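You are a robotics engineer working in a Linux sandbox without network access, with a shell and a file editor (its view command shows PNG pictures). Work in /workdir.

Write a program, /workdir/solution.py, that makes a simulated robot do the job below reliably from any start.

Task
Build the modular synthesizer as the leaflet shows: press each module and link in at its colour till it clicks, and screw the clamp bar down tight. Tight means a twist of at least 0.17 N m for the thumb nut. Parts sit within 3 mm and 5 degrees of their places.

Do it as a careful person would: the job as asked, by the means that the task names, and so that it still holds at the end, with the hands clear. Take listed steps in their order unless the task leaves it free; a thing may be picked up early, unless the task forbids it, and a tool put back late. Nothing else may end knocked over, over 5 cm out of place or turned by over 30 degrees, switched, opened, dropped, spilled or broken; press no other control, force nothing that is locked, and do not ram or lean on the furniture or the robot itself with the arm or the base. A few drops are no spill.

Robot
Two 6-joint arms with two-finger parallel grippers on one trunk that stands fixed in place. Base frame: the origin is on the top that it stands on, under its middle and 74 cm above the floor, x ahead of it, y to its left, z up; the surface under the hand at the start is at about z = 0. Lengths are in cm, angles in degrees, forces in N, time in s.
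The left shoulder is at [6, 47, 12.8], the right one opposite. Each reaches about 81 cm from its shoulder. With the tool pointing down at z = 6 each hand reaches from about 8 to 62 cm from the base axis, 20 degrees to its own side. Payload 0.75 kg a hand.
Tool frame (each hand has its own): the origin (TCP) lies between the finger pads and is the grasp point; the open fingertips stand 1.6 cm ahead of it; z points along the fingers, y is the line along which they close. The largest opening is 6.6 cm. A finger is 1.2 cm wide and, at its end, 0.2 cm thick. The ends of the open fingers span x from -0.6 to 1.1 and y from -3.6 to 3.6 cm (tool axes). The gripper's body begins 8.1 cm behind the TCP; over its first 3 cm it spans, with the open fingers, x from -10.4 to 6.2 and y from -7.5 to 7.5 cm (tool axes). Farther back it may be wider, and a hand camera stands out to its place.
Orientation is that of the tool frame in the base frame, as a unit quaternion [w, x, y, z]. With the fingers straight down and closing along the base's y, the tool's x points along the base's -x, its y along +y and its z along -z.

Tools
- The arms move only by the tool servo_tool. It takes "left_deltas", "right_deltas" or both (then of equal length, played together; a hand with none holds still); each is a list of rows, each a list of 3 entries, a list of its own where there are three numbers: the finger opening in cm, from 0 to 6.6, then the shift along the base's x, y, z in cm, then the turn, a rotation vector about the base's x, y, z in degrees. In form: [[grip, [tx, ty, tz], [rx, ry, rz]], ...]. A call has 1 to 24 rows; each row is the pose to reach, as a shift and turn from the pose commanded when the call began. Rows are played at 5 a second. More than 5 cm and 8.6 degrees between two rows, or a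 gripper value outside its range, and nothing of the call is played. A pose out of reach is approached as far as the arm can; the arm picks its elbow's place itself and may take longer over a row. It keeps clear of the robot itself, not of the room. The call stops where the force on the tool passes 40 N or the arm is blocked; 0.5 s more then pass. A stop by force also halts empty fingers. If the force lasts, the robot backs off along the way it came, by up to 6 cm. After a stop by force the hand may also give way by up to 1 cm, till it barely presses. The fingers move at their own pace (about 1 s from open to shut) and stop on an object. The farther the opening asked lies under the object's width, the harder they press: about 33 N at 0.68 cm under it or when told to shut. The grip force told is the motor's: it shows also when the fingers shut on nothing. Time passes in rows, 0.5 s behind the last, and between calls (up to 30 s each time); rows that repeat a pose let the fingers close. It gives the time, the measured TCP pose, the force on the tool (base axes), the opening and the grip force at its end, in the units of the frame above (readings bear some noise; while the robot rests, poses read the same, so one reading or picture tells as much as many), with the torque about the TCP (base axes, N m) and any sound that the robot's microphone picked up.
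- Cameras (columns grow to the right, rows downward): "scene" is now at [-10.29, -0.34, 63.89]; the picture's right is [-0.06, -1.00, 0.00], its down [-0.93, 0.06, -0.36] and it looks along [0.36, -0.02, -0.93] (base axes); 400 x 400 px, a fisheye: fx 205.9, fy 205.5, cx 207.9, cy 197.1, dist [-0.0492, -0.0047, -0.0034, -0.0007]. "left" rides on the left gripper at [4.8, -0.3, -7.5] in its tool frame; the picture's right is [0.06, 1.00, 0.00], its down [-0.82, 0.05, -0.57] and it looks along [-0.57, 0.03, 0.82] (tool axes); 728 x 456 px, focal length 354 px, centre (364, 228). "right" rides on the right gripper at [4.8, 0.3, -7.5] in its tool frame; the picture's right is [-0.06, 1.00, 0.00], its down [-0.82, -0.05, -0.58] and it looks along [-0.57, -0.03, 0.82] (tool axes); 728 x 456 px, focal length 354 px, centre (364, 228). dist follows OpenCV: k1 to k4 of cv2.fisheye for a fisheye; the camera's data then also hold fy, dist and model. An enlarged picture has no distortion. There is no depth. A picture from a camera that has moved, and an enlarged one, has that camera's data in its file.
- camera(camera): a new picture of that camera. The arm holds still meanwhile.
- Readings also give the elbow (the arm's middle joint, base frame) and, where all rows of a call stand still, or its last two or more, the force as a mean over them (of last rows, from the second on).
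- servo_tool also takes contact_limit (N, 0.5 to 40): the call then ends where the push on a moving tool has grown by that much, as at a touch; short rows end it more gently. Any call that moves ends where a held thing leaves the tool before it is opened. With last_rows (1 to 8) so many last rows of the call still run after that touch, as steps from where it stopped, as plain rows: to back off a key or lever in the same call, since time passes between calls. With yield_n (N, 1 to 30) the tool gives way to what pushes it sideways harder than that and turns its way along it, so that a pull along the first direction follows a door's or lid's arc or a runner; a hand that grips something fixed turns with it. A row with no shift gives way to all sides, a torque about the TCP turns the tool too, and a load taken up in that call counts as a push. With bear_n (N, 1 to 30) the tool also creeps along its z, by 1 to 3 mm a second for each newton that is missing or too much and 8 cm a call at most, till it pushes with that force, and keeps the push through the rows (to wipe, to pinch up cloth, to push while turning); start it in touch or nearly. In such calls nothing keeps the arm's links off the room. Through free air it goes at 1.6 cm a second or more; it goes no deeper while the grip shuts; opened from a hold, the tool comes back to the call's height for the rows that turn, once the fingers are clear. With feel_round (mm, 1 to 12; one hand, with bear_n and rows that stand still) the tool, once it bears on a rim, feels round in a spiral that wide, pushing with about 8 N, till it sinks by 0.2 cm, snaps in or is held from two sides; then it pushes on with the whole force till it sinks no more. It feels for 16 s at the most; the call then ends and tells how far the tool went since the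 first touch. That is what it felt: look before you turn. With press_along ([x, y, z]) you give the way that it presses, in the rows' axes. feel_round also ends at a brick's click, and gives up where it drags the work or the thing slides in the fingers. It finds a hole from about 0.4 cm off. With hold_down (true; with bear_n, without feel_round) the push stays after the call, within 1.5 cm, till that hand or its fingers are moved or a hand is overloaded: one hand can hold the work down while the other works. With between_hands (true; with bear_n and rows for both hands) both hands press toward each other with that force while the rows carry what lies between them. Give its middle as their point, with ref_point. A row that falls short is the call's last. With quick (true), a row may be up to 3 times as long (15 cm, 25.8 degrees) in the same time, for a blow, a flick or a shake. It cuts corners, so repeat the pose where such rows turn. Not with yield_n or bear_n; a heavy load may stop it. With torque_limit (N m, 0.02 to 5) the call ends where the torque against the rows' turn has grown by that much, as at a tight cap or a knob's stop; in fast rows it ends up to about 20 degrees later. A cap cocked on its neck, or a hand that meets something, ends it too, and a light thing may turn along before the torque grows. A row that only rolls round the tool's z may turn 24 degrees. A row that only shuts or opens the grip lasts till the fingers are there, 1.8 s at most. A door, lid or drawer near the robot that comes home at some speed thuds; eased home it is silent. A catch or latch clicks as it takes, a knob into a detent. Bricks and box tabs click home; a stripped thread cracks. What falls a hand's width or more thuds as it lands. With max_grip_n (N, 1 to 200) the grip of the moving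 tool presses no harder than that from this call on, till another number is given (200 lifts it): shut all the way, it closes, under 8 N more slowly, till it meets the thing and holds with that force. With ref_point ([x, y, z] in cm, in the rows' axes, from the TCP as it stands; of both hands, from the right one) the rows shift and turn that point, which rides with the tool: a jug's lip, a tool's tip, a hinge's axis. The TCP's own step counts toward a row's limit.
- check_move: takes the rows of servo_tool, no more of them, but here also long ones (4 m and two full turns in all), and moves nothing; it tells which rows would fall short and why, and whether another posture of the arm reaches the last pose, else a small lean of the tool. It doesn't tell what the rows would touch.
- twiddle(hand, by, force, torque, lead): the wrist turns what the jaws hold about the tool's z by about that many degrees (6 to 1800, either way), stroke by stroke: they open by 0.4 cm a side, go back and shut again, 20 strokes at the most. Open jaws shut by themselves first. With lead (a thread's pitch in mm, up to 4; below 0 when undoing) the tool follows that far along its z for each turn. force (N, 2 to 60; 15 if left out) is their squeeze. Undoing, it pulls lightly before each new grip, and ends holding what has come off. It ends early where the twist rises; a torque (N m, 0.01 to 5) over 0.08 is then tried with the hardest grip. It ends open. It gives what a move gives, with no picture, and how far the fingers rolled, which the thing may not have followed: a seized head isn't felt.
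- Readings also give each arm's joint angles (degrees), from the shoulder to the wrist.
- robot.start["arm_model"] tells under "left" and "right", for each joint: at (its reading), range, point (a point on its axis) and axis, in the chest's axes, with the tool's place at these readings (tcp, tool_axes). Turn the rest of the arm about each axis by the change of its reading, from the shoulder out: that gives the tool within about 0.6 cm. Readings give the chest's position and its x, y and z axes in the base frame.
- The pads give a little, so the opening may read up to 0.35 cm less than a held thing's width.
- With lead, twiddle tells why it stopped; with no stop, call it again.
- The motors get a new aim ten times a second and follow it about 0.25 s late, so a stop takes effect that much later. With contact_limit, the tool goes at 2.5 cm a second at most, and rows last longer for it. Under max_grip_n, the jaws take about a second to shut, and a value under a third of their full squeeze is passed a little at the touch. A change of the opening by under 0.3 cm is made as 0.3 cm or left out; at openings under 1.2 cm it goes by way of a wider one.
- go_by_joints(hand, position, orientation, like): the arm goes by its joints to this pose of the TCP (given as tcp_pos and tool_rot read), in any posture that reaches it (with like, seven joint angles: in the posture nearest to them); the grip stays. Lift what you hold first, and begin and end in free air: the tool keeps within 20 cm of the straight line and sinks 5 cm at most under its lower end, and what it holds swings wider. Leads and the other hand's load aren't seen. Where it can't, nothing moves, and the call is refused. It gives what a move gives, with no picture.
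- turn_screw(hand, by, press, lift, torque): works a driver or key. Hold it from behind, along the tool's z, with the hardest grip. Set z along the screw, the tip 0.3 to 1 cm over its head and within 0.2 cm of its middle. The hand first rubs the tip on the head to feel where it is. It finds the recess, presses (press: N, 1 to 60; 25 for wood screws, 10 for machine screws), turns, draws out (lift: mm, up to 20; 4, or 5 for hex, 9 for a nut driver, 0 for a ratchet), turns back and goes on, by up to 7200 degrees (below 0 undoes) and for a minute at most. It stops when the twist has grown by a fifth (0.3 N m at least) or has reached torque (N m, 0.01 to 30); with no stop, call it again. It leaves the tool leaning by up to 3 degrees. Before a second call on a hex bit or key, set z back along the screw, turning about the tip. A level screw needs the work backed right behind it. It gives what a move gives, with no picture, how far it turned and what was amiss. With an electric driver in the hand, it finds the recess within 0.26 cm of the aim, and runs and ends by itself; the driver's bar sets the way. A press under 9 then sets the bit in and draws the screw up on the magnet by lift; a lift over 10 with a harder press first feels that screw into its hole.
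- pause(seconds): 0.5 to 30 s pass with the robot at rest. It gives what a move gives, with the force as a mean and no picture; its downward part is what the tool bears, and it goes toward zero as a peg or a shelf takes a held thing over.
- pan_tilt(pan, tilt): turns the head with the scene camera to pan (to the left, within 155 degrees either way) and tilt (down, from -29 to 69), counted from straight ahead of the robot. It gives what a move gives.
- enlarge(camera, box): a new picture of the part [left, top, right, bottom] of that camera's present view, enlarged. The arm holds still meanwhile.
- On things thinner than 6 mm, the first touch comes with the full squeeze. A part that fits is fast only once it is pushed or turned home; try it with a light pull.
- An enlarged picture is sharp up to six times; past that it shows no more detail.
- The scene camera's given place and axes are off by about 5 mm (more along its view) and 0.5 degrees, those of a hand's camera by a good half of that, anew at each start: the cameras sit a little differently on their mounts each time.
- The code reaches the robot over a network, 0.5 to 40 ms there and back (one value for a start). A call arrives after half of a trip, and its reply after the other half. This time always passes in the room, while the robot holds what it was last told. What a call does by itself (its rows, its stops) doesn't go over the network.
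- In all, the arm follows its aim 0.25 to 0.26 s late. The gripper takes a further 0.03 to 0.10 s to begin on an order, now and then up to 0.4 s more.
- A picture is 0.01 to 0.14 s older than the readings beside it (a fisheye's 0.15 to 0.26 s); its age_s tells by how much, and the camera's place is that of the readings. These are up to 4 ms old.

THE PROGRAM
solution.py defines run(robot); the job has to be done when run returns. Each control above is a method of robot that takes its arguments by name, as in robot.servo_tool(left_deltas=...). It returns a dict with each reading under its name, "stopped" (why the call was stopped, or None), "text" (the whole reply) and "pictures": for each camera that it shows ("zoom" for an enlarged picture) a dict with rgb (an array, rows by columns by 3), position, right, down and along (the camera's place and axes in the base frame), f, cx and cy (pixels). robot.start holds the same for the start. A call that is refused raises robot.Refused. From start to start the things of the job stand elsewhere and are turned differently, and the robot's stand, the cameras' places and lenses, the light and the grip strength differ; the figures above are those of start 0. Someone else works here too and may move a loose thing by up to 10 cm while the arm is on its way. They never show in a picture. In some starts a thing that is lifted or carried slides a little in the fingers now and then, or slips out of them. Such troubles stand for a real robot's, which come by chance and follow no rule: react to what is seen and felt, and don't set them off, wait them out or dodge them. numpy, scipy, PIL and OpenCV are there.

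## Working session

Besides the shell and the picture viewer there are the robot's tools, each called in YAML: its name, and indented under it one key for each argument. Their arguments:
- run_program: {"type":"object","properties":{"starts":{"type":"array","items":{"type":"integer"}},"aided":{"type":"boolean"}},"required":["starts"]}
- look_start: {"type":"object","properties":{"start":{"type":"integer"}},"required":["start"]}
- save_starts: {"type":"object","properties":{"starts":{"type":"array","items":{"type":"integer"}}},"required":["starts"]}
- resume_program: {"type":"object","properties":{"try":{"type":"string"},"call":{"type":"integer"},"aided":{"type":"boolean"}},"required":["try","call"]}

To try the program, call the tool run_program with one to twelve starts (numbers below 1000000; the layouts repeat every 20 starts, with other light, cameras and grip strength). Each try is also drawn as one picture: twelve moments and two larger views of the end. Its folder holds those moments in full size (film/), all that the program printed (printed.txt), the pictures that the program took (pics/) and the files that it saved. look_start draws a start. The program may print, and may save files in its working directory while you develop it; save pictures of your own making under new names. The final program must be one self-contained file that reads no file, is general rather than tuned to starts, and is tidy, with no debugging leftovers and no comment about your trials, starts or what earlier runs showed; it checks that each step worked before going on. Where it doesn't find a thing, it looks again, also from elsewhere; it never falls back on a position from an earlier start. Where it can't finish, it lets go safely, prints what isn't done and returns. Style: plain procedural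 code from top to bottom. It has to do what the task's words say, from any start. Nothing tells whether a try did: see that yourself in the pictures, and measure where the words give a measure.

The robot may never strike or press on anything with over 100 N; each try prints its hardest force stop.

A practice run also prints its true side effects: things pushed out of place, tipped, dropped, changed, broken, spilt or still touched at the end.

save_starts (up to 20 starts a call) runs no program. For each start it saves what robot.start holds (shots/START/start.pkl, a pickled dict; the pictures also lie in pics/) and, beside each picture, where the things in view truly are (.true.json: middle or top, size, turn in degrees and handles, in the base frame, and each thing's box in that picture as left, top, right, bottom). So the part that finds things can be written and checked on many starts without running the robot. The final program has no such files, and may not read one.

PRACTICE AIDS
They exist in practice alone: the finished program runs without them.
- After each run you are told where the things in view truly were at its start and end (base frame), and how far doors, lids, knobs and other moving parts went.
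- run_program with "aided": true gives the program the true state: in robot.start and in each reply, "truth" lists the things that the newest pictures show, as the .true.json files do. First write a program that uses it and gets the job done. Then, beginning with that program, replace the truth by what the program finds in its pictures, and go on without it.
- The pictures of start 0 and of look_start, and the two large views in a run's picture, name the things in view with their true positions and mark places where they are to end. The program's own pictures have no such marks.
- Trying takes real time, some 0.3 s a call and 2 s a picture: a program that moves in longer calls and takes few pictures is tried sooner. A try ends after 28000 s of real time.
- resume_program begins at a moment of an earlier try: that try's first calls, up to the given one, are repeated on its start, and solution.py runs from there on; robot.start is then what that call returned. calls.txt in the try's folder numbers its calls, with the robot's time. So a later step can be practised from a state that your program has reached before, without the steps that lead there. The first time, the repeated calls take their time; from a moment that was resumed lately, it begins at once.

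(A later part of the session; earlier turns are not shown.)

```bash
cd /workdir && cat dev/b_see.py dev/c_kin.py
```

```text
# ---------------------------------------------------------------- pictures

# colour: hue, its tolerance, least and most saturation, least and most brightness
COLOURS = (
    ("green", 136, 18, 0.17, 0.6, 22, 150), ("table", 33, 4, 0.26, 0.5, 80, 300), ("wood", 20, 5, 0.25, 0.58, 20, 125),
    ("black", 0, 180, -1, 0.16, -50, 65), ("hole", 0, 180, -1, 2, -50, 65), ("steel", 0, 180, -1, 0.14, 70, 300),
    ("tin", 0, 180, -1, 0.15, 30, 300), ("white", 0, 180, -1, 0.14, 80, 300), ("white", 50, 45, -1, 0.21, 55, 300),
    ("orange", 23, 5, 0.6, 2, 45, 300), ("purple", 273, 14, 0.25, 2, 30, 300), ("pink", 337, 10, 0.3, 0.62, 50, 300),
    ("red", 358, 7, 0.55, 2, 50, 300), ("yellow", 45, 5, 0.6, 2, 85, 300), ("blue", 222, 12, 0.4, 2, 40, 300),
    ("brass", 39, 7, 0.56, 2, 40, 300),
)
LAYERS = {name: index for index, name in enumerate([*dict.fromkeys(row[0] for row in COLOURS), "any", "hidden"])}
BOARD_TINT = np.array([0.73, 1.0, 0.81])


def within(values, low, high, soft):
    return np.clip((np.minimum(values - low, high - values) + soft) / soft, 0, 1)


def develop(picture, body, mount, tint):
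    """A view: the picture with its camera and, for each pixel, how like each colour it is."""
    rgb = cv2.GaussianBlur(picture["rgb"].astype(np.float32), (0, 0), 0.7)
    hue, full, bright = cv2.split(cv2.cvtColor(rgb / tint.astype(np.float32), cv2.COLOR_RGB2HSV))
    full = full * bright / (bright + 8)
    layers = np.zeros((len(LAYERS),) + hue.shape, np.float32)
    for name, tone, spread, *limits in COLOURS:
        like = (within((hue - tone + 180) % 360 - 180, -spread, spread, 7)
                * within(full, *limits[:2], 0.08) * within(bright, *limits[2:], 25))
        layers[LAYERS[name]] = np.maximum(layers[LAYERS[name]], like)
    return SimpleNamespace(rgb=rgb, layers=layers, f=picture["f"], body=body, mount=mount, riders=[],
                           centre=np.array([picture["cx"], picture["cy"]]) - 0.5)


def colour_cast(rgb, known):
    """A camera's colour cast, told by the green board as far as it shows."""
    rgb = cv2.blur(rgb.astype(np.float32), (5, 5))
    hue, full, bright = cv2.split(cv2.cvtColor(rgb, cv2.COLOR_RGB2HSV))
    green = rgb[(np.abs(hue - 140) < 30) & (full > 0.14) & (full < 0.42) & (bright > 45)]
    if len(green) < 15000:
        return known
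    tint = np.median(green / green[:, 1:2], axis=0) / BOARD_TINT
    return tint if (known == 1).all() else 0.8 * known + 0.2 * tint


def camera_of(view):
    return view.body.pose @ view.mount


def to_pixels(view, points):
    seen = apply(inverse(camera_of(view)), points)
    return seen[..., :2] / np.maximum(seen[..., 2:], 0.1) * view.f + view.centre


def to_rays(view, pixels):
    flat = (np.atleast_2d(pixels) - view.centre) / view.f
    return unit(np.column_stack([flat, np.ones(len(flat))])) @ camera_of(view)[:3, :3].T


def rim(view, thing, spacing):
    """Evenly spaced points on the outlines of a thing's solids, hidden ones included."""
    form, camera = thing.shape, camera_of(view)
    eye = apply(inverse(thing.pose), camera[:3, 3])
    ends = form.corners[form.ends]
    facing = np.einsum("eij,ej->ei", form.normals, eye - ends[:, 0]) > 0
    edges = np.flatnonzero(facing[:, 0] != facing[:, 1])
    start, way = ends[edges, 0], ends[edges, 1] - ends[edges, 0]
    lengths = np.linalg.norm(way, axis=1) * view.f / np.linalg.norm(start + way / 2 - eye, axis=1)
    marks = np.arange(spacing / 2, lengths.sum(), spacing)
    on = np.searchsorted(lengths.cumsum(), marks)
    part = (lengths.cumsum()[on] - marks) / lengths[on]
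    local, solid = start[on] + way[on] * part[:, None], form.owner[edges[on]]
    points = apply(thing.pose, local)
    pixels = to_pixels(view, points)
    along = unit(to_pixels(view, apply(thing.pose, local + 0.01 * unit(way[on]))) - pixels)
    normal = np.column_stack([along[:, 1], -along[:, 0]])
    inward = to_pixels(view, apply(thing.pose, form.middles[solid])) - pixels
    normal *= -np.sign((inward * normal).sum(1))[:, None]
    keep = ((pixels > 4) & (pixels < np.array(view.rgb.shape[1::-1]) - 5)).all(1)
    keep &= (points - camera[:3, 3]) @ camera[:3, 2] > 1.0
    return [column[keep] for column in (solid, local, points, pixels, normal)]


def render(view, things, wanted, pixels):
    """What is due at these pixels: the index of the thing (the wanted ones first), of its solid and of its colour."""
    things = [*wanted, *(t for t in things if not any(t is w for w in wanted))]
    things += [SimpleNamespace(shape=form, pose=view.body.pose @ place) for form, place in view.riders]
    _, hit_thing, hit_solid = cast(things, camera_of(view)[:3, 3], to_rays(view, pixels))
    table = np.array([LAYERS[name] for thing in things for name in thing.shape.colours] + [LAYERS["any"]])
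    first = np.cumsum([0] + [len(thing.shape.colours) for thing in things])
    return hit_thing, hit_solid, table[np.where(hit_thing < 0, -1, first[hit_thing] + hit_solid)]


def likeness(view, things, thing):
    """How well the picture shows a thing's colours where they are due, its first colour above all."""
    corners = to_pixels(view, apply(thing.pose, thing.shape.corners))
    low, high = np.clip([corners.min(0), corners.max(0)], 0, np.array(view.rgb.shape[1::-1]) - 1)
    pixels = np.dstack(np.meshgrid(*np.linspace(low, high, 45).T)).reshape(-1, 2)
    hit_thing, _, colour = render(view, things, [thing], pixels)
    x, y = np.rint(pixels).astype(int).T
    like, shown = view.layers[colour, y, x], (hit_thing == 0) & (colour < LAYERS["any"])
    own = shown & (colour == LAYERS[thing.shape.colours[0]])
    return float(np.sqrt(like[shown].mean() * like[own].mean())) if own.any() else 0.0


def outline(view, things, wanted, spacing=5.0):
    """Points on the visible outlines of the wanted things, with the colours due on either side."""
    rims = [rim(view, thing, spacing) for thing in wanted]
    owner = np.repeat(np.arange(len(wanted)), [len(columns[0]) for columns in rims])
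    solid, local, points, pixels, normal = (np.concatenate(column) for column in zip(*rims))
    sides = np.concatenate([pixels + k * normal for k in (-0.5, -2.0, 1.0, 2.5)])
    hit_thing, hit_solid, colour = render(view, things, wanted, sides)
    colour = colour.reshape(4, -1)
    keep = (hit_thing[:len(owner)] == owner) & (hit_solid[:len(owner)] == solid) & (colour[0] != colour[2])
    keep &= (colour[0] == colour[1]) & (colour[2] == colour[3]) & (colour != LAYERS["hidden"]).all(0)
    return SimpleNamespace(owner=owner[keep], local=local[keep], points=points[keep], pixels=pixels[keep],
                           normal=normal[keep], inner=colour[0][keep], outer=colour[2][keep])


def evidence(view, edge, pixels, depth, agreeing=0.0):
    """How well the colours change as due across these places (any leading axes, then one per outline point).

    Colours that are as due but hard to tell apart count as much as agreeing says.
    """
    height, width = view.rgb.shape[:2]
    flat, like = view.layers.reshape(-1), []
    for side in (-depth, depth):
        x, y = np.moveaxis(np.rint(pixels + side * edge.normal).astype(np.int32), -1, 0)
        at = np.clip(y, 0, height - 1) * width + np.clip(x, 0, width - 1)
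        like.append([flat[at + layer * height * width] for layer in (edge.inner, edge.outer)])
    change = (np.maximum(like[0][0] - like[1][0], 0) + np.maximum(like[1][1] - like[0][1], 0)) / 2
    return np.maximum(change, agreeing * like[0][0] * like[1][1])


def edge_candidates(view, edge, reach):
    """Along each outline point's normal: where the picture has edges, and how good they are."""
    steps = np.arange(-reach - 2, reach + 3)
    places = edge.pixels + steps[:, None, None] * edge.normal
    along = np.column_stack([edge.normal[:, 1], -edge.normal[:, 0]])
    profile = sum(cv2.remap(view.rgb, (places + k * along).astype(np.float32), None, cv2.INTER_LINEAR,
                            borderMode=cv2.BORDER_REPLICATE) for k in (-1.2, 0, 1.2)) / 3
    slope = np.linalg.norm(profile[2:] - profile[:-2], axis=2)
    before, here, after = slope[:-2], slope[1:-1], slope[2:]
    offset = steps[2:-2, None] + np.clip(0.5 * (after - before) / np.maximum(2 * here - before - after, 1e-6), -0.5, 0.5)
    strength = np.clip((here - 5) / 20, 0, 1) * ((here >= before) & (here > after))
    return offset, strength * (0.04 + evidence(view, edge, places[2:-2], 2.5, 0.3))


def fit(views, things, wanted, free, reaches=(10, 5, 3), priors=None):
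    """Move the free bodies, given as (body, covariance of its pose), till the outlines meet the pictures.

    Each wanted thing is told how many of its outline points were in sight and what share of them matched.
    """
    priors = priors or [body.pose for body, _ in free]
    stiff = block_diag(*(np.linalg.inv(doubt) for _, doubt in free))
    for reach in reaches:
        edges = [(view, outline(view, things, wanted)) for view in views]
        edges = [(view, edge, *edge_candidates(view, edge, reach)) for view, edge in edges if len(edge.owner)]
        for width in np.geomspace(reach * 0.8, max(reach / 4, 1.0), 4):
            matrix = stiff.copy()
            pull = stiff @ np.concatenate([gap(body.pose, prior) for (body, _), prior in zip(free, priors)])
            counts = np.zeros((2, len(wanted)))
            for view, edge, offset, quality in edges:
                poses = np.array([thing.pose for thing in wanted])[edge.owner]
                points = np.einsum("nij,nj->ni", poses[:, :3, :3], edge.local) + poses[:, :3, 3]
                miss = offset - ((to_pixels(view, points) - edge.pixels) * edge.normal).sum(1)
                weights = quality / (1 + (miss / width) ** 2) ** 2
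                best = weights.argmax(0), np.arange(len(points))
                miss, weight = miss[best], weights[best]
                camera = camera_of(view)
                seen = apply(inverse(camera), points)
                across = np.column_stack([edge.normal, -(edge.normal * seen[:, :2]).sum(1) / seen[:, 2]])
                across = across * (view.f / seen[:, 2:]) @ camera[:3, :3].T
                rows = []
                for body, _ in free:
                    sign = np.array([thing is body for thing in wanted])[edge.owner] * 1.0 - (view.body is body)
                    lever = np.cross(points - body.pose[:3, 3], across) * np.pi / 180
                    rows.append(np.column_stack([across, lever]) * sign[:, None])
                rows = np.column_stack(rows)
                matrix += rows.T @ (rows * weight[:, None]) / width ** 2
                pull += rows.T @ (weight * miss) / width ** 2
                counts += [np.bincount(edge.owner, w, len(wanted)) for w in (None, weight > 0.1)]
            for (body, _), step in zip(free, np.linalg.solve(matrix, pull).reshape(-1, 6)):
                body.pose = moved(body.pose, step)
    for thing, (count, good) in zip(wanted, counts.T):
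        thing.sighted, thing.match = int(count), good / max(count, 1)
    return np.linalg.inv(matrix)


def rate(view, edge, changes, depth=3.0, most=240):
    """The mean evidence for an outline after each of these changes of pose (base frame)."""
    pick = np.unique(np.linspace(0, len(edge.owner) - 1, most).astype(int))
    edge = SimpleNamespace(**{name: column[pick] for name, column in vars(edge).items()})
    changes = (inverse(camera_of(view)) @ changes).astype(np.float32)
    seen = np.swapaxes(changes[:, :3, :3] @ edge.points.T.astype(np.float32) + changes[:, :3, 3:], 1, 2)
    pixels = seen[..., :2] / np.maximum(seen[..., 2:], 0.1) * view.f + view.centre
    return evidence(view, edge, pixels, depth).mean(1)


def swivel(view, things, wanted, span, step=0.6):
    """Turn the view's body about the camera to where the outlines agree best with the picture."""
    edge, camera = outline(view, things, wanted), camera_of(view)
    if len(edge.owner) < 20:
        return
    nod = np.arange(-span, span + 0.01, step)
    spins = np.array(list(itertools.product(nod, nod, np.arange(-span, span + 0.01, 3 * step))))
    changes = np.tile(np.eye(4), (len(spins), 1, 1))
    changes[:, :3, :3] = Rotation.from_rotvec(spins, degrees=True).as_matrix()
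    changes = camera @ changes @ inverse(camera)
    view.body.pose = inverse(changes[rate(view, edge, changes, 4.0).argmax()]) @ view.body.pose


# ---------------------------------------------------------------- the arms' kinematics

DOWN = turn(y=180)
ELBOW, FOREARM, WRIST = (5.955, 0.0, 30.0), 30.0, 19.98
AXES = (2, 1, 1, 2, 1, 2)
LOW = np.array([-168.0, -98.0, 20.0, -168.0, 10.0, -169.0])
HIGH = np.array([168.0, 65.0, 173.0, 168.0, 121.0, 169.0])


def links(arm, joints):
    """Poses of the six joints, each turning about its z or y, and last of the tool."""
    steps = (shift(*arm.shoulder) @ turn(z=joints[0]), turn(y=joints[1]), shift(*ELBOW) @ turn(y=joints[2]),
             shift(z=FOREARM) @ turn(z=joints[3]), turn(y=joints[4]), turn(z=joints[5]), shift(z=WRIST))
    return list(itertools.accumulate(steps, np.matmul))


def forward(arm, joints):
    return links(arm, joints)[-1]


def jacobian(arm, joints):
    """How the tool shifts and turns for a degree of each joint."""
    *frames, tool = links(arm, joints)
    return np.column_stack([np.append(np.radians(np.cross(frame[:3, axis], tool[:3, 3] - frame[:3, 3])), frame[:3, axis])
                            for frame, axis in zip(frames, AXES)])


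def solve(arm, poses):
    """Joint angles for one or many tool poses, with the elbow up; out of reach the elbow's lies under its limit."""
    x, y, z = np.moveaxis(poses[..., :3, 3] - WRIST * poses[..., :3, 2] - arm.shoulder, -1, 0)
    upper, bend = size(ELBOW), np.arctan2(ELBOW[0], ELBOW[2])
    fold = np.arccos(np.clip((x * x + y * y + z * z - upper ** 2 - FOREARM ** 2) / (2 * upper * FOREARM), -1, 1))
    lift = np.arctan2(np.hypot(x, y), z) - np.arctan2(FOREARM * np.sin(fold), upper + FOREARM * np.cos(fold))
    waist, pitch = np.arctan2(y, x), lift + fold
    side = np.stack([-np.sin(waist), np.cos(waist), 0 * waist], -1)
    along = np.stack([np.cos(waist) * np.sin(pitch), np.sin(waist) * np.sin(pitch), np.cos(pitch)], -1)
    rest = np.stack([np.cross(side, along), side, along], -2) @ poses[..., :3, :3]
    return np.degrees(np.stack([waist, lift - bend, fold + bend, np.arctan2(rest[..., 1, 2], rest[..., 0, 2]),
                                np.arccos(np.clip(rest[..., 2, 2], -1, 1)), np.arctan2(rest[..., 2, 1], -rest[..., 2, 0])], -1))


def pose_at(arm, joints):
    """Where the tool truly is at these readings; the arm's errors are six joint offsets and a shift."""
    return shift(*arm.errors[6:]) @ forward(arm, joints + arm.errors[:6])


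def joints_for(arm, poses):
    return solve(arm, shift(*-arm.errors[6:]) @ poses) - arm.errors[:6]


def strain(joints, spare=0.0):
    """A cost that rises toward the joints' limits and is endless where less than spare is left."""
    left = np.minimum(joints - LOW, HIGH - joints).min(-1)
    return np.where(left < spare, np.inf, (np.maximum(25 - left, 0) / 25) ** 2)
```

```bash
cd /workdir && cat dev/d_find.py dev/e_move.py
```

```text
# ---------------------------------------------------------------- finding the parts

GRID = 0.2
PLAN_X, PLAN_Y = np.arange(0, 52, GRID), np.arange(-60, 60, GRID)
# kind: the least area of a patch of its colour and the height at which such patches lie
PATCH = {"case": (25, 2.5), "module": (0.8, 2.8), "bar": (8, 1.5), "link": (1.2, 1.0), "nut": (1.8, 1.2)}


def stitch(pictures, f=800.0):
    """Enlargements from one standpoint share their image plane: join them into one picture."""
    spans = np.array([[(np.array(corner) - (p["cx"], p["cy"])) / p["f"] for corner in ((0, 0), p["rgb"].shape[1::-1])]
                      for p in pictures]) * f
    low, extent = spans[:, 0].min(0), tuple(np.ceil(np.ptp(spans.reshape(-1, 2), axis=0)).astype(int))
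    total, weight = 0.0, 1e-30
    for picture, span in zip(pictures, spans):
        zoom = f / picture["f"]
        warp = np.column_stack([np.eye(2) * zoom, span[0] - low + (zoom - 1) / 2])
        fade = np.outer(*(np.bartlett(n) ** 4 for n in picture["rgb"].shape[:2]))[..., None]
        layer = cv2.warpAffine(np.dstack([picture["rgb"] * fade, fade]), warp, extent)
        total, weight = total + layer[..., :3], weight + layer[..., 3:]
    return {**pictures[-1], "rgb": np.rint(total / weight).astype(np.uint8), "f": f, "cx": -low[0], "cy": -low[1]}


def opened(mask, width):
    return cv2.morphologyEx(mask.astype(np.uint8), cv2.MORPH_OPEN, np.ones((width, width), np.uint8))


def plan_patches(view, mask, height, width, least):
    """Patches of a view's mask as seen from above, for things at this height: the (x, y) of their cells."""
    x, y = np.meshgrid(PLAN_X, PLAN_Y, indexing="ij")
    pixels = to_pixels(view, np.dstack([x, y, np.full(x.shape, height)])).astype(np.float32)
    plan = opened(cv2.remap(mask.astype(np.uint8), pixels, None, cv2.INTER_NEAREST), int(width / GRID))
    count, labels, stats, _ = cv2.connectedComponentsWithStats(plan)
    return [np.float32(np.argwhere(labels == k) * GRID + (PLAN_X[0], PLAN_Y[0]))
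            for k in range(1, count) if stats[k, 4] * GRID ** 2 >= least]


def silhouette(view, things, grow):
    mask = np.zeros(view.rgb.shape[:2], np.uint8)
    for thing in things:
        for _, corners in thing.solids:
            cv2.fillConvexPoly(mask, cv2.convexHull(to_pixels(view, apply(thing.pose, corners)).astype(np.int32)), 1)
    return cv2.dilate(mask, np.ones((grow, grow), np.uint8)) > 0


def standing(world, but=None):
    """All that has a known place, except for what a hand holds and what has become one with the case."""
    away = [but, *(arm.load for arm in world.arms)]
    return [thing for thing in (world.table, world.board, world.leaflet, world.stand, *world.clutter, *world.parts)
            if thing.pose is not None and not thing.fitted and not any(thing is other for other in away)]


def doubt_of(thing):
    """How far a thing may be from where it was last seen."""
    return spreads(*{"board": (0.1, 0.02, 0.05, 0.2), "case": (0.15, 0.02, 0.1, 0.5)}.get(thing.kind, (0.4, 0.15, 4, 5)))


def land(world, thing, eye):
    """One view leaves the distance open: slide a thing along the line of sight till it lies on what is under it."""
    way, skin = unit(eye - middle(thing)), apply(thing.pose, thing.skin)
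    if thing.kind == "link":
        skin = skin[thing.skin[:, 2] >= 0]
    others, travel = standing(world, thing), -2.0 - skin[:, 2].min()
    for _ in range(40):
        points = skin + travel * way
        room = min(clearance(others[:2], points).min(), clearance(others[2:], points).min() + 0.35)
        if room > -0.03:
            break
        travel += max(-room, 0.04) * 1.1
    thing.pose = shift(*travel * way) @ thing.pose


def merit(world, view, thing):
    """Worth of a fit: the outline points that matched, less a share for the others, times the colours' agreement."""
    sunk = apply(thing.pose, thing.shape.corners)[:, 2].min() < floor(world, middle(thing)) - 0.5 and thing.kind == "link"
    thing.likeness = likeness(view, standing(world), thing)
    return thing.sighted * (thing.match - 0.3) * thing.likeness * (0.3 if sunk else 1.0)


def floor(world, spot):
    """The height of the table or the board at a spot."""
    x, y, _ = np.abs(apply(inverse(world.board.pose), spot))
    return BOARD_TOP if x < world.board.shape.high[0] and y < world.board.shape.high[1] else 0.0


def nudge(world, view, thing, radius, twist):
    """Shift and turn a thing over the level to where its outline suits the view best; tells how well it does."""
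    edge, spot = outline(view, standing(world), [thing], 4.0), middle(thing)
    if len(edge.owner) < 10:
        return 0.0
    scale = view.f / size(camera_of(view)[:3, 3] - spot)
    steps = np.linspace(-radius, radius, 2 * int(np.clip(radius * 5, 2, 9)) + 1)
    turns = np.linspace(-twist, twist, 2 * int(np.ceil(twist * thing.span / 100)) + 1)
    changes = np.repeat([shift(*spot) @ turn(z=yaw) @ shift(*-spot) for yaw in turns], len(steps) ** 2, axis=0)
    changes[:, :2, 3] += np.tile(list(itertools.product(steps, steps)), (len(turns), 1))
    scores = rate(view, edge, changes, max(2.5, 0.6 * (steps[1] - steps[0]) * scale), 120)
    thing.pose = changes[scores.argmax()] @ thing.pose
    return scores.max()


def hunt(world, view, thing, spot, radius, rests):
    """Try these ways for a part to lie about a spot; it is left at the pose that suits the view best."""
    trials, results, eye = [], [], camera_of(view)[:3, 3]
    for rank, rest in enumerate(rests):
        rated = []
        for yaw in range(0, 20 if thing.kind == "nut" and abs(rest[2, 2]) > 0.99 else 360, 20):
            thing.pose = resting(thing, rest, yaw, spot)
            rated.append((nudge(world, view, thing, radius, 7), thing.pose))
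        trials += [(score, pose, rank) for score, pose in sorted(rated, key=lambda entry: -entry[0])[:3]]
    for _, thing.pose, rank in sorted(trials, key=lambda entry: -entry[0])[:8]:
        wide = spreads(1, 0.02, 0.1, 8) if thing.kind == "case" else spreads(1, 0.4, 10, 10)
        fit([view], standing(world), [thing], [(thing, wide)], (9, 5, 3))
        if thing.kind != "case":
            land(world, thing, eye)
        fit([view], standing(world), [thing], [(thing, doubt_of(thing))], (3,))
        results.append((merit(world, view, thing) * (1.0 if rank < USUAL[thing.kind] else 0.8), thing.pose, thing.sighted, thing.match, thing.likeness))
    best, thing.pose, thing.sighted, thing.match, thing.likeness = max(results, key=lambda entry: entry[0])
    return best


def askew(part):
    """The ways for a part to rest, and to lean on something."""
    tilts = {"case": (), "nut": ((22, 0),), "bar": ((0, 12),)}.get(part.kind, ((28, 0), (-28, 0), (0, 25), (0, -25)))
    rests = RESTS[part.kind]
    return rests + [turn(*tilt) @ rest for rest in rests[:{"module": 3, "nut": 2}.get(part.kind, 1)] for tilt in tilts]


def seen_well(thing):
    return thing.sighted >= 10 and thing.match > 0.5 and thing.likeness > 0.4


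def spots_of(world, view, part, thorough):
    """Places where patches of a part's colours show that nothing else explains, the likeliest first."""
    others = standing(world, part)
    free = ~silhouette(view, [t for t in others[2:] if not (thorough and t.kind == "case")], 3)
    own = (view.layers[LAYERS[part.shape.colours[0]]] > 0.5) & free
    masks = [own] + [(view.layers[LAYERS["steel"]] > 0.5) & free] * (part.kind == "module")
    eye, (least, height), own_pixels, spots = camera_of(view)[:3, 3], PATCH[part.kind], np.argwhere(own)[:, ::-1], []
    for mask in masks:
        if part.kind == "case":
            mask = cv2.morphologyEx(opened(mask, 7), cv2.MORPH_CLOSE, np.ones((25, 25), np.uint8))
        _, labels, stats, centres = cv2.connectedComponentsWithStats(opened(mask, 3))
        rays = to_rays(view, centres[1:])
        for ray, depth, centre, count in zip(rays, cast(others, eye, rays)[0], centres[1:], stats[1:, 4]):
            scale = view.f / depth / (ray @ camera_of(view)[:3, 2]) ** 1.5
            if np.isfinite(depth) and least / (2 if thorough else 1) < count / scale ** 2 < part.span ** 2:
                spot = eye + ray * (depth + height / ray[2]) - height * UP
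                if PLAN_X[0] < spot[0] < PLAN_X[-1] and PLAN_Y[0] < spot[1] < PLAN_Y[-1]:
                    near = (np.linalg.norm(own_pixels - centre, axis=1) < 0.55 * part.span * scale).sum()
                    spots.append((np.sqrt(count * near) / scale ** 2, spot))
    return [spot for weight, spot in sorted(spots, key=lambda entry: -entry[0]) if weight > 0]


def find_part(world, view, part, thorough=False):
    """Search a whole view for a part; a thorough search also allows for one that lies askew or on the case."""
    rests, results = askew(part) if thorough else RESTS[part.kind], [(0.0, None)]
    for spot in spots_of(world, view, part, thorough)[:6]:
        worth = hunt(world, view, part, spot, 0.4 + 0.2 * part.span, rests)
        if seen_well(part):
            results.append((worth, part.pose))
            if part.match > 0.7 and part.likeness > 0.65:
                break
    part.pose = max(results, key=lambda entry: entry[0])[1]
    return part.pose is not None


def find_board(world, view):
    """Place the board, which also corrects the head camera's pose, and the leaflet that stands behind it."""
    board, leaflet = world.board, world.leaflet
    found = plan_patches(view, view.layers[LAYERS["green"]] > 0.5, BOARD_TOP, 1.6, 40)
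    if not found:
        return False
    centre, sides, yaw = cv2.minAreaRect(np.concatenate(found))
    board.pose = shift(*centre) @ turn(z=(yaw + 90 * (sides[0] < sides[1])) % 180 - 180)
    free = [(board, spreads(2, 0.01, 0.01, 3)), (view.body, spreads(0.4, 0.5, 0.4, 0.4))]
    fit([view], standing(world), [board], free, (14, 8, 4))
    leaflet.pose = board.pose @ shift(y=board.shape.high[1] + leaflet.shape.high[1] + 0.9)
    changes = np.array([shift(*board.pose[:3, 0] * step) for step in np.arange(-20, 20, 0.25)])
    leaflet.pose = changes[rate(view, outline(view, standing(world), [leaflet]), changes).argmax()] @ leaflet.pose
    return board.match > 0.25


def find_clutter(world, view):
    """Large patches on the table that are no part of the kit count as heaps to keep clear of."""
    world.clutter = []
    bare = np.max([view.layers[LAYERS[name]] for name in ("table", "white", "black", "green")], axis=0) > 0.3
    for cells in plan_patches(view, ~bare & ~silhouette(view, standing(world)[1:], 9), 1.5, 2.6, 70):
        hull, centre = cv2.convexHull(cells)[:, 0], cells.mean(0)
        hull = cv2.approxPolyDP(hull, 0.5, True)[:, 0]
        rings = [np.column_stack([centre + (hull - centre) * part, np.full(len(hull), z)]) for part, z in ((1, 0), (0.92, 4), (0.5, 9))]
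        world.clutter.append(new_thing("heap", "heap", [("any", np.concatenate(rings))], np.eye(4)))

# ---------------------------------------------------------------- moving

OPEN = 6.6
ROWS = 12
STIFFNESS = np.array([50, 260, 230, 30, 70, 11])  # of the joints, in N m a radian
BODY_SKIN = cloud(HAND_BODY, 1.6)
FINGER_SKIN = np.concatenate([points[(points[:, 2] > -1.5) == near] for near, spacing in ((True, 0.4), (False, 1.1))
                              for points in [cloud(finger_solids(FINGER, 0.02), spacing)]])


class Mishap(Exception):
    """A step that didn't work out and has to be begun anew."""


def take(world, reply):
    """Note the readings of a reply."""
    for arm in world.arms:
        if f"{arm.name}_tcp_pos" in reply:
            read = shift(*reply[f"{arm.name}_tcp_pos"])
            read[:3, :3] = Rotation.from_quat(np.roll(reply[f"{arm.name}_tool_rot"], -1)).as_matrix()
            arm.joints, arm.width = solve(arm, read), reply[f"{arm.name}_width"]
            arm.force = np.array(reply.get(f"{arm.name}_mean force") or reply[f"{arm.name}_contact_force"])
            arm.torque, arm.pose = np.array(reply[f"{arm.name}_ft_torque"]), pose_at(arm, arm.joints)
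            if arm.load:
                arm.load.pose = arm.pose @ arm.carried
    world.clicks += any(sound in reply.get("text", "").partition("heard:")[2] for sound in ("click", "snap"))
    return reply


def play(world, arm, path, touching=False, ease=1.0, **options):
    """Lead the joints through these angles, each ahead by its friction; tells why the arm was stopped, if it was.

    Afterwards the arm's aim follows its readings, unless it is touching something.
    """
    for first in range(0, len(path), ROWS):
        rows, last, way = [], arm.aim, arm.way
        for joints in path[first:first + ROWS]:
            moving = (np.abs(joints - last) > 0.06) & (ease > 0)
            arm.way, last = np.where(moving, np.sign(joints - last), arm.way), np.where(moving, joints, last)
            step = gap(forward(arm, arm.aim), forward(arm, joints + ease * (arm.way - way) * friction(arm, joints)))
            rows.append([float(arm.grip), step[:3].tolist(), step[3:].tolist()])
        reply = take(world, world.robot.servo_tool(**{f"{arm.name}_deltas": rows}, **options))
        if reply["stopped"]:
            arm.aim, arm.way = arm.joints, np.zeros(6)
            return reply["stopped"]
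        trust = 0.0 if touching else 0.7 if len(path) < 4 else 1.0
        arm.aim = joints + trust * (arm.joints - joints)
    return None


def friction(arm, joints):
    """By how many degrees each joint trails its command; the shoulder's share grows with the arm's reach."""
    reach = size((links(arm, joints)[4][:3, 3] - arm.shoulder)[:2])
    return np.array([0.22, 0.014 * reach, 0.22, 0.12, 0.15, 0.2])


def divide(arm, corners, stride):
    """Steps from one set of joint angles to the next, over which the tool goes about a stride and turns little."""
    path = []
    for start, end in zip(corners, corners[1:]):
        poses = [forward(arm, start + (end - start) * share) for share in np.linspace(0, 1, 9)]
        steps = np.array([gap(*pair) for pair in zip(poses, poses[1:])])
        count = 8 * max(np.linalg.norm(steps[:, :3], axis=1).max() / stride, np.linalg.norm(steps[:, 3:], axis=1).max() / 6)
        path += list(np.linspace(start, end, int(count) + 2)[1:])
    return path


def straight(world, arm, goal, stride=1.2, **options):
    """Move the tool along a line."""
    start = pose_at(arm, arm.aim)
    step = gap(start, goal)
    count = int(max(size(step[:3]) / stride, size(step[3:]) / 5)) + 1
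    path = [joints_for(arm, moved(start, step * (k + 1) / count)) for k in range(count)]
    if not np.isfinite(strain(np.array(path), -3)).all():
        raise Mishap(f"the {arm.name} hand can't reach that far")
    return play(world, arm, path + path[-1:], **options)


def off_by(arm, goal):
    """How far the fingertips are from a goal; the height counts by half, and a degree like 0.7 mm."""
    step = gap(arm.pose, goal)
    return max(size(step[:2]), abs(step[2]) / 2, 0.07 * size(step[3:]))


def settle(world, arm, goal, within_cm=0.1, tries=6):
    """Move along a line through free air and correct till the readings agree."""
    for attempt in range(tries):
        if off_by(arm, goal) < within_cm:
            return
        if straight(world, arm, goal, ease=0.8 ** attempt):
            raise Mishap(f"the {arm.name} hand was stopped")
    if off_by(arm, goal) > 0.5:
        raise Mishap(f"the {arm.name} hand didn't get there")


def lower(world, arm, tool, start, end):
    """Sink from one height over a tool pose to another, or till something holds the tool up; tells the height reached."""
    for height in np.linspace(start, end, int((start - end) / 0.35) + 2)[1:]:
        stopped = straight(world, arm, shift(z=height) @ tool, touching=True)
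        reached = arm.pose[2, 3] - tool[2, 3]
        if stopped or reached > height + 0.5:
            break
    return reached


def bear_down(world, arm, tool, force):
    """Aim the soft joints so far past a tool pose that they push straight down with this force."""
    joints = joints_for(arm, shift(z=arm.pose[2, 3] - tool[2, 3]) @ tool)
    torques = np.degrees(jacobian(arm, joints)[2]) / 100 * -force
    return play(world, arm, [joints + np.degrees(torques / STIFFNESS)] * 2, touching=True, ease=0.0)


def fingers(world, arm, opening, touching=False):
    arm.grip = float(np.clip(opening, 0, OPEN))
    play(world, arm, [arm.aim] * 3, touching)


def hand_skin(width):
    """Points on the hand at this opening, and the distance that each should keep."""
    points = np.concatenate([FINGER_SKIN + np.sign(FINGER_SKIN) * (0, width / 2, 0), BODY_SKIN])
    return points, 0.08 + 0.06 * np.linalg.norm(np.maximum(np.abs(points - (0, 0, 1.6)) - (1, width / 2 + 0.5, 1), 0), axis=1)


def room(things, arm, pose, skin):
    """By how much the hand and the forearm keep more than their distance from these things."""
    frames = links(arm, solve(arm, pose))
    points = np.concatenate([apply(pose, skin[0]), np.linspace(frames[2][:3, 3], frames[4][:3, 3], 8)])
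    return (clearance(things, points, 6.0) - np.append(skin[1], [5.0] * 8)).min()


def travel(world, arm, goal):
    """Take the hand, with what it holds, to a pose by a way that keeps clear of everything."""
    things, start, end = standing(world), arm.aim, joints_for(arm, goal)
    if not np.isfinite(strain(end, -3)):
        raise Mishap(f"the {arm.name} hand can't reach that far")
    skin = hand_skin(max(arm.width, arm.grip))
    if arm.load:
        skin = np.concatenate([skin[0], apply(arm.carried, arm.load.skin)]), np.append(skin[1], [0.2] * len(arm.load.skin))
    ends = [room(things, arm, pose_at(arm, joints), skin) for joints in (start, end)]
    best = (-np.inf, None)
    for up, tuck in ((0, 0), (8, 0), (16, 6), (14, 22), (28, 14), (36, 36), (52, 50)):
        lift = np.array([0, -up, tuck, 0, 0, 0])
        corners = [start, np.clip(start + lift, LOW, HIGH), np.clip(end + lift, LOW, HIGH), end] if up else [start, end]
        path = divide(arm, corners, 3.0)
        due = np.minimum(np.minimum(ends[0] + 0.5 * np.arange(len(path)), ends[1] + 0.5 * np.arange(len(path))[::-1]), 2.5)
        rooms = np.array([room(things, arm, pose_at(arm, joints), skin) for joints in path])
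        best = max(best, ((rooms - due).min(), path, rooms.min()), key=lambda entry: entry[0])
        if best[0] > -0.1:
            break
    if best[2] < min(*ends, 0) - 0.3:
        raise Mishap(f"no clear way for the {arm.name} hand")
    if play(world, arm, best[1] + best[1][-1:]):
        raise Mishap(f"the {arm.name} hand was stopped on its way")


def park(world, arm, x=24):
    """Take a hand aside, out of the other's way and out of the head camera's view."""
    goal = shift(x, 1.22 * arm.shoulder[1], 30) @ DOWN
    if off_by(arm, goal) > 3:
        travel(world, arm, goal)


def call_up(world, arm):
    """Only one hand works at a time."""
    for other in world.arms:
        if other is not arm:
            park(world, other)
```

```bash
cd /workdir && cat dev/f_look.py dev/g_plan.py
```

```text
# ---------------------------------------------------------------- looking

# Spreads of an arm's errors: at the start, and by how much they change over a long move.
ERRORS_AT_START = np.array([1.2, 0.5, 0.6, 3.0, 1.3, 2.0, 0.7, 0.7, 0.3])
ERRORS_DRIFT = np.array([0.15, 0.15, 0.15, 0.4, 0.35, 0.3, 0.12, 0.12, 0.08])


def camera_pose(picture):
    pose = shift(*picture["position"])
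    pose[:3, :3] = Rotation.from_matrix(np.column_stack([picture[axis] for axis in ("right", "down", "along")])).as_matrix()
    return pose


def enlarge_scene(world, point, half):
    """An enlargement of the head camera's picture about a point."""
    lens = world.head.lens
    x, y, z = apply(inverse(world.head.pose), point)
    slant = np.arctan2(np.hypot(x, y), z)
    slant *= 1 + sum(k * slant ** (2 * n + 2) for n, k in enumerate(lens["dist"]))
    spot = unit(np.array([x, y])) * slant * (lens["f"], lens["fy"]) + (lens["cx"], lens["cy"])
    spot = np.clip(spot, half, np.array(lens["rgb"].shape[1::-1]) - half)
    return world.robot.enlarge(camera="scene", box=[*(spot - half).tolist(), *(spot + half).tolist()])["pictures"]["zoom"]


def aim_head(world, pan, tilt):
    take(world, world.robot.pan_tilt(pan=pan, tilt=tilt))
    take(world, world.robot.pause(seconds=0.5))
    world.head.lens = world.robot.camera(camera="scene")["pictures"]["scene"]
    world.head.pose = camera_pose(world.head.lens)


def survey(world, aside=24):
    """A view of the whole table from the head, with the hands out of the way."""
    for arm in world.arms:
        park(world, arm, aside)
    picture = stitch([enlarge_scene(world, (x, y, 0), 54) for x in (37, 13) for y in (31, -1, -33)])
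    world.head.tint = colour_cast(picture["rgb"], world.head.tint)
    return develop(picture, world.head, np.eye(4), world.head.tint)


def hand_view(world, arm):
    picture = take(world, world.robot.camera(camera=arm.name))["pictures"][arm.name]
    arm.tint = colour_cast(picture["rgb"], arm.tint)
    view = develop(picture, arm, arm.mount, arm.tint)
    view.riders = [(shape(finger_solids(FINGER_SHADE, arm.width)), np.eye(4))]
    return view


def find_mount(world, arm):
    """The open fingertips show where the camera truly sits on the hand."""
    roots = finger_solids(((-1.0, (-2, 2), (0.3, 2.2)), (-3.0, (-3, 2), (0.3, 3))), arm.width)
    tips = new_thing("fingers", "fingers", finger_solids(FINGER_TIP, arm.width, "hole") + roots, np.eye(4))
    view, camera = hand_view(world, arm), SimpleNamespace(pose=arm.mount)
    view.body, view.mount, view.riders = camera, np.eye(4), []
    changes = np.array([shift(*step) for step in itertools.product(np.arange(-1, 1.01, 0.12), repeat=3)])
    camera.pose = inverse(changes[rate(view, outline(view, [], [tips]), changes).argmax()]) @ camera.pose
    fit([view], [], [tips], [(camera, spreads(0.3, 0.3, 0.3, 0.3))], (8, 4, 3), [arm.mount])
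    if tips.match > 0.7:
        arm.mount = camera.pose
    return tips.match > 0.7


def in_view(world, view):
    things = [thing for thing in standing(world) if thing.kind in MIDDLES or thing is world.board]
    for thing in things:
        thing.sighted, thing.match = len(outline(view, standing(world), [thing]).owner), 0.0
    return [thing for thing in things if thing.sighted >= 12]


def register(world, arm, view, focus):
    """Fit the hand and the things in its view to each other, and learn the arm's errors from that."""
    way = np.abs(arm.joints - arm.looked_at).max()
    arm.doubt, arm.looked_at = arm.doubt + np.diag(ERRORS_DRIFT ** 2) * np.clip(way / 30, 0.15, 1), arm.joints
    effect = np.column_stack([jacobian(arm, arm.joints), np.eye(6)[:, :3]])
    doubt, expected, wanted = effect @ arm.doubt @ effect.T, arm.pose, in_view(world, view)
    if not wanted:
        return False
    before = [thing.pose for thing in wanted]
    swivel(view, standing(world), wanted, np.clip(2.5 * np.sqrt(np.trace(doubt[3:, 3:])), 1.8, 9))
    left = fit([view], standing(world), wanted, [(arm, doubt)] + [(thing, doubt_of(thing)) for thing in wanted],
               (12, 7, 4, 3), [expected] + before)[:6, :6]
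    for thing, pose in zip(wanted, before):
        if thing.match < 0.35 or not (thing is focus or thing is world.case):
            thing.pose = pose
    good = sum(thing.sighted * thing.match for thing in wanted) > 0.35 * sum(thing.sighted for thing in wanted)
    if good:
        gain, seen = arm.doubt @ effect.T @ np.linalg.inv(doubt), arm.pose
        for _ in range(2):
            arm.errors = arm.errors + gain @ gap(pose_at(arm, arm.joints), seen)
        arm.doubt = arm.doubt - gain @ (doubt - left) @ gain.T
    arm.pose = pose_at(arm, arm.joints)
    return good


def look(world, arm, focus=None):
    """Take a picture with a hand's camera and bring up to date how it holds its load, where it is and what it sees."""
    view, load = hand_view(world, arm), arm.load
    if load:
        axes = block_diag(arm.pose[:3, :3], arm.pose[:3, :3])
        doubt = axes @ np.diag(np.square([0.25, 0.1, 0.25, 2, 6, 2])) @ axes.T
        fit([view], standing(world), [load], [(load, doubt)], (14, 8, 4, 3))
        load.likeness = likeness(view, standing(world), load)
        arm.carried = inverse(arm.pose) @ load.pose
        view.riders.append((load.shape, arm.carried))
    view.good = register(world, arm, view, focus)
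    if load:
        load.pose = arm.pose @ arm.carried
    return view


def viewpoints(world, arm, point, distance):
    """Poses from which a hand's camera has a point in plain view, the easiest first."""
    sight = turn(y=-19)[:3, 2]
    poses = np.array([shift(*point) @ turn(z=yaw) @ turn(y=lean) @ DOWN @ shift(*-(arm.mount[:3, 3] + sight * distance))
                      for yaw in range(0, 360, 30) for lean in (-24, -10, 5, 20, 40)])
    joints, eyes = joints_for(arm, poses), (poses @ arm.mount)[:, :3, 3]
    slants = np.degrees(np.arccos(unit(eyes - point)[:, 2]))
    costs = strain(joints, 5) + ((slants - 28) / 15) ** 2 + np.abs(joints - arm.joints).max(1) / 200
    things, skin = standing(world), hand_skin(OPEN)
    big = [thing for thing in things if thing.kind not in MIDDLES or size(middle(thing) - point) > 2]
    for index in np.argsort(costs)[:np.isfinite(costs).sum()]:
        if (cast(big, eyes[index], unit(point - eyes[index])[None])[0][0] > distance - 2
                and room(things, arm, poses[index], skin) > 0.8):
            yield poses[index]


def look_at(world, point, distance, skip=0, arms=None, focus=None):
    """Look at a point with the nearer hand that can; skip passes over the easiest viewpoints."""
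    for arm in arms or sorted(world.arms, key=lambda arm: size(arm.shoulder - point)):
        poses = list(itertools.islice(viewpoints(world, arm, point, distance), skip + 1))
        if poses:
            call_up(world, arm)
            if arm.grip < OPEN:
                fingers(world, arm, OPEN)
            travel(world, arm, poses[-1])
            return look(world, arm, focus)
    raise Mishap("neither hand can get a view")


def inspect(world, part):
    """Take a close look at a loose part and settle how it lies; False if it isn't about where it was."""
    spot = middle(part)
    for attempt in range(2):
        view = look_at(world, spot, 13 + 0.7 * part.span, 4 * attempt, focus=part)
        known = (merit(world, view, part), part.pose, part.sighted, part.match, part.likeness)
        if part.kind in ("link", "nut") or not seen_well(part):
            under = np.append(middle(part)[:2], apply(part.pose, part.shape.corners)[:, 2].min())
            if hunt(world, view, part, under, 0.8, askew(part)) < 1.05 * known[0]:
                _, part.pose, part.sighted, part.match, part.likeness = known
        if seen_well(part):
            return True
        part.pose = known[1]
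    return False


def locate(world, part):
    """Find a loose part: where it was last seen, else anywhere on the table."""
    if part.pose is not None and inspect(world, part):
        return
    for aside, thorough in ((24, False), (24, True), (4, True)):
        part.pose, view = None, survey(world, aside)
        for other in world.parts:
            if other is not part and other.pose is not None and not other.fitted:
                fit([view], standing(world), [other], [(other, doubt_of(other))])
                if other.match < 0.4 and other is not world.case:
                    find_part(world, view, other)
        if find_part(world, view, part, thorough) and inspect(world, part):
            return
    part.pose = None
    raise Mishap("it can't be found")

# ---------------------------------------------------------------- planning grasps

STAND_OFF = 3.0
SIDE_ROOM, LET_GO_ROOM = 1.0, 0.5
MOVE_COST = 3.0
# kind: how far above its seat a part is let go, and how far it has to be lifted to come clear
LET_GO = {"module": 1.4, "link": 0.4, "nut": 0.7, "bar": 0.15}
HOVER = {"module": 2.6, "link": 0.9, "nut": 1.3, "bar": 2.9}
LIFT = {"module": 4.0, "link": 2.5, "nut": 2.5, "bar": 3.5}


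def holds_about(centre, across, width, leans, depths, cost=0.0, inward=-UP, offset=0.25):
    """Ways to pinch a part across an axis, leaning about that axis, with the tips at these depths past a centre."""
    holds, across = [], np.array(across, float)
    for lean, depth, side in itertools.product(leans, depths, (1, -1)):
        pose, along = shift(*centre), turn(*across * lean)[:3, :3] @ inward
        pose[:3, :3] = np.column_stack([np.cross(across * side, along), across * side, along])
        holds.append(SimpleNamespace(pose=pose @ shift(-offset, 0, depth - 1.6), width=width, lean=lean,
                                     cost=cost + 1.5 * (depths[0] - depth)))
    return holds


def either_way(*angles):
    return sorted({sign * a for a in angles for sign in (-1, 1)})


X, Y = np.eye(3)[:2]
HOLDS = {
    "module": (holds_about((0, 0, 1.9), X, 1.2, either_way(0, 15, 30), (1.05,))
               + holds_about((0, 0, 1.9), Y, 3.0, either_way(0, 20, 32, 40, 48, 58, 70, 82), (0.9,), 0.2)
               + [hold for inward in (X, -X) for hold in
                  holds_about((0, -2.8, -1.6), UP, 3.7, either_way(0, 20), (0.3,), 1.2, inward)]),
    "link": (holds_about((0, 0, 1.0), Y, 1.22, (0, 20, 45, 70), (0.5,))
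             + holds_about((0, 0, 0.85), X, 3.0, (0, 20, 32, 40, 48, 58, 72, 90, 130, 160), (0.4, 0.17, -0.05), 0.2)),
    "nut": holds_about((0, 0, 1.03), Y, 2.5, (0, 22, 45, 68, 90, 112, 135, 158, 180), (0.6, 0.3, 0.0), offset=0.0),
    "bar": [hold for x in either_way(0, 2.5, 5) for hold in
            holds_about((x, 0, 0.45), Y, 1.4, either_way(0, 15, 30), (0.3,), 0.2 * abs(x))],
}


def open_stops(world, part):
    """Poses in which a part can be set down on the way: level, clear of other things and spread over the table."""
    others, stops = standing(world, part)[1:], []
    spots = np.array([(x, y, floor(world, (x, y, 0))) for x in np.arange(11, 41, 2.0) for y in np.arange(-38, 38.1, 2.0)])
    space = clearance(others[1:], spots + (0, 0, 1.2), 9.0)
    rests = {"module": (0, 1, 2), "nut": (0, 2)}.get(part.kind, (0,))
    for rest, yaw in itertools.product([RESTS[part.kind][k] for k in rests], range(0, 360, 30)):
        if part.kind == "nut" and rest[2, 2] > 0.99 and yaw:
            continue
        skin, chosen = apply(resting(part, rest, yaw, (0, 0, 0)), part.skin), []
        outer = skin[ConvexHull(skin[:, :2]).vertices]
        corners = np.concatenate([outer[:, :2] + 0.8 * unit(outer[:, :2]), np.full((len(outer), 1), 0.3)], axis=1)
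        for index in np.argsort(np.abs(spots[:, 1]) / 30 - np.minimum(space, 4 + part.span / 3), kind="stable"):
            spot = spots[index]
            if len(chosen) >= 14 or space[index] < 2.5:
                break
            if any(size(spot - other) < 4 + abs(spot[1]) / 4 for other in chosen):
                continue
            below = clearance([world.table, world.board], corners + spot)
            if np.ptp(below) < 0.05 and clearance(others[1:], skin + spot).min() > 1.2:
                chosen.append(spot)
        stops += [resting(part, rest, yaw, spot) for spot in chosen]
    return stops


def hand_poses(part, pose):
    """Tool poses for each hold and each look-alike turn of a part."""
    return pose @ np.array(ALIKE[part.kind])[None] @ np.array([hold.pose for hold in HOLDS[part.kind]])[:, None]


def rough_costs(world, part, pose):
    """For each arm, hold and look-alike turn: the cost of holding a part there, things in the way aside."""
    tools = hand_poses(part, pose)
    lean = np.degrees(np.arccos(np.clip(-tools[..., 2, 2], -1, 1)))
    corners = np.concatenate([corners for _, corners in HAND_BODY] + [block((-0.3, 0.9), both(1.5), (1.6,))])
    lowest = (tools[..., 2:3, :3] @ corners.T).min((-1, -2)) + tools[..., 2, 3]
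    fine = (lean < 62) & (lowest > floor(world, pose[:3, 3]) + 0.05)
    costs = np.full((len(world.arms),) + fine.shape, np.inf)
    for arm, cost in zip(world.arms, costs):
        tool = tools[fine]
        steps = (tool, tool @ shift(z=-STAND_OFF), shift(z=LIFT[part.kind]) @ tool)
        cost[fine] = np.max([strain(joints_for(arm, step), 3) for step in steps], axis=0) + 0.6 * (lean[fine] / 45) ** 2
    return costs + np.array([hold.cost for hold in HOLDS[part.kind]])[:, None] / 2


def tightness(things, arm, tool, width):
    """A cost for how near the hand comes to things at a grasp and on its way there; endless if too near."""
    skin = hand_skin(width)
    least = room(things, arm, tool, skin)
    if least < 0 or room(things, arm, tool @ shift(z=-STAND_OFF), skin) < 0:
        return np.inf
    body = room(things, arm, tool, (skin[0][-len(BODY_SKIN):], skin[1][-len(BODY_SKIN):]))
    return 0.8 * max(0.0, 1 - body) + (0.0 if room(things, arm, shift(z=2) @ tool, skin) > 0 else np.inf)


def suits_seat(part, hold):
    """A nut is brought to its stud by a hand that stands over it, ready to turn it."""
    return part.kind != "nut" or hold.lean == 0


def plan(world, part, goal, barred=()):
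    """The cheapest chain of moves to the goal, each an arm, a hold, the pose taken from and the pose brought to."""
    things, holds, stops = standing(world, part), HOLDS[part.kind], [part.pose, goal]
    costs = np.array([rough_costs(world, part, pose) for pose in stops])
    costs[1][:, [not suits_seat(part, hold) for hold in holds]] = np.inf
    for arm, hold in barred:
        costs[0, arm, hold] += 1.5
    checked, best = set(), costs.min(-1).reshape(2, -1)
    while True:
        chains, reach, back = [], np.where(np.arange(len(stops)) == 0, 0.0, np.inf), []
        for count in range(1, 5):
            taken = reach[:, None] + best
            put = taken.min(0) + best + MOVE_COST
            back.append((taken.argmin(0), put.argmin(1)))
            reach = put.min(1)
            chains.append((reach[1], count))
            reach[:2] = np.inf
        total, count = min(chains)
        if len(stops) == 2 and total > 2 * MOVE_COST + 1:
            stops += open_stops(world, part)
            costs = np.concatenate([costs] + [rough_costs(world, part, pose)[None] for pose in stops[2:]])
            best = costs.min(-1).reshape(len(stops), -1)
            if len(stops) > 2:
                continue
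        if not np.isfinite(total):
            return None
        moves, end, sound = [], 1, True
        for sources, keys in back[count - 1::-1]:
            key = keys[end]
            arm, hold = divmod(key, len(holds))
            poses = []
            for stop in (sources[key], end):
                twin = costs[stop, arm, hold].argmin()
                poses.append(stops[stop] @ ALIKE[part.kind][twin])
                if sound and (stop, key, twin) not in checked:
                    checked.add((stop, key, twin))
                    width = holds[hold].width + (LET_GO_ROOM if stop == 1 else SIDE_ROOM)
                    extra = tightness(things, world.arms[arm], poses[-1] @ holds[hold].pose, width)
                    costs[stop, arm, hold, twin] += extra
                    best[stop, key], sound = costs[stop, arm, hold].min(), extra == 0
            moves.insert(0, SimpleNamespace(arm=world.arms[arm], hold=holds[hold], key=(arm, hold), start=poses[0], end=poses[1]))
            end = sources[key]
        if sound:
            return moves
```

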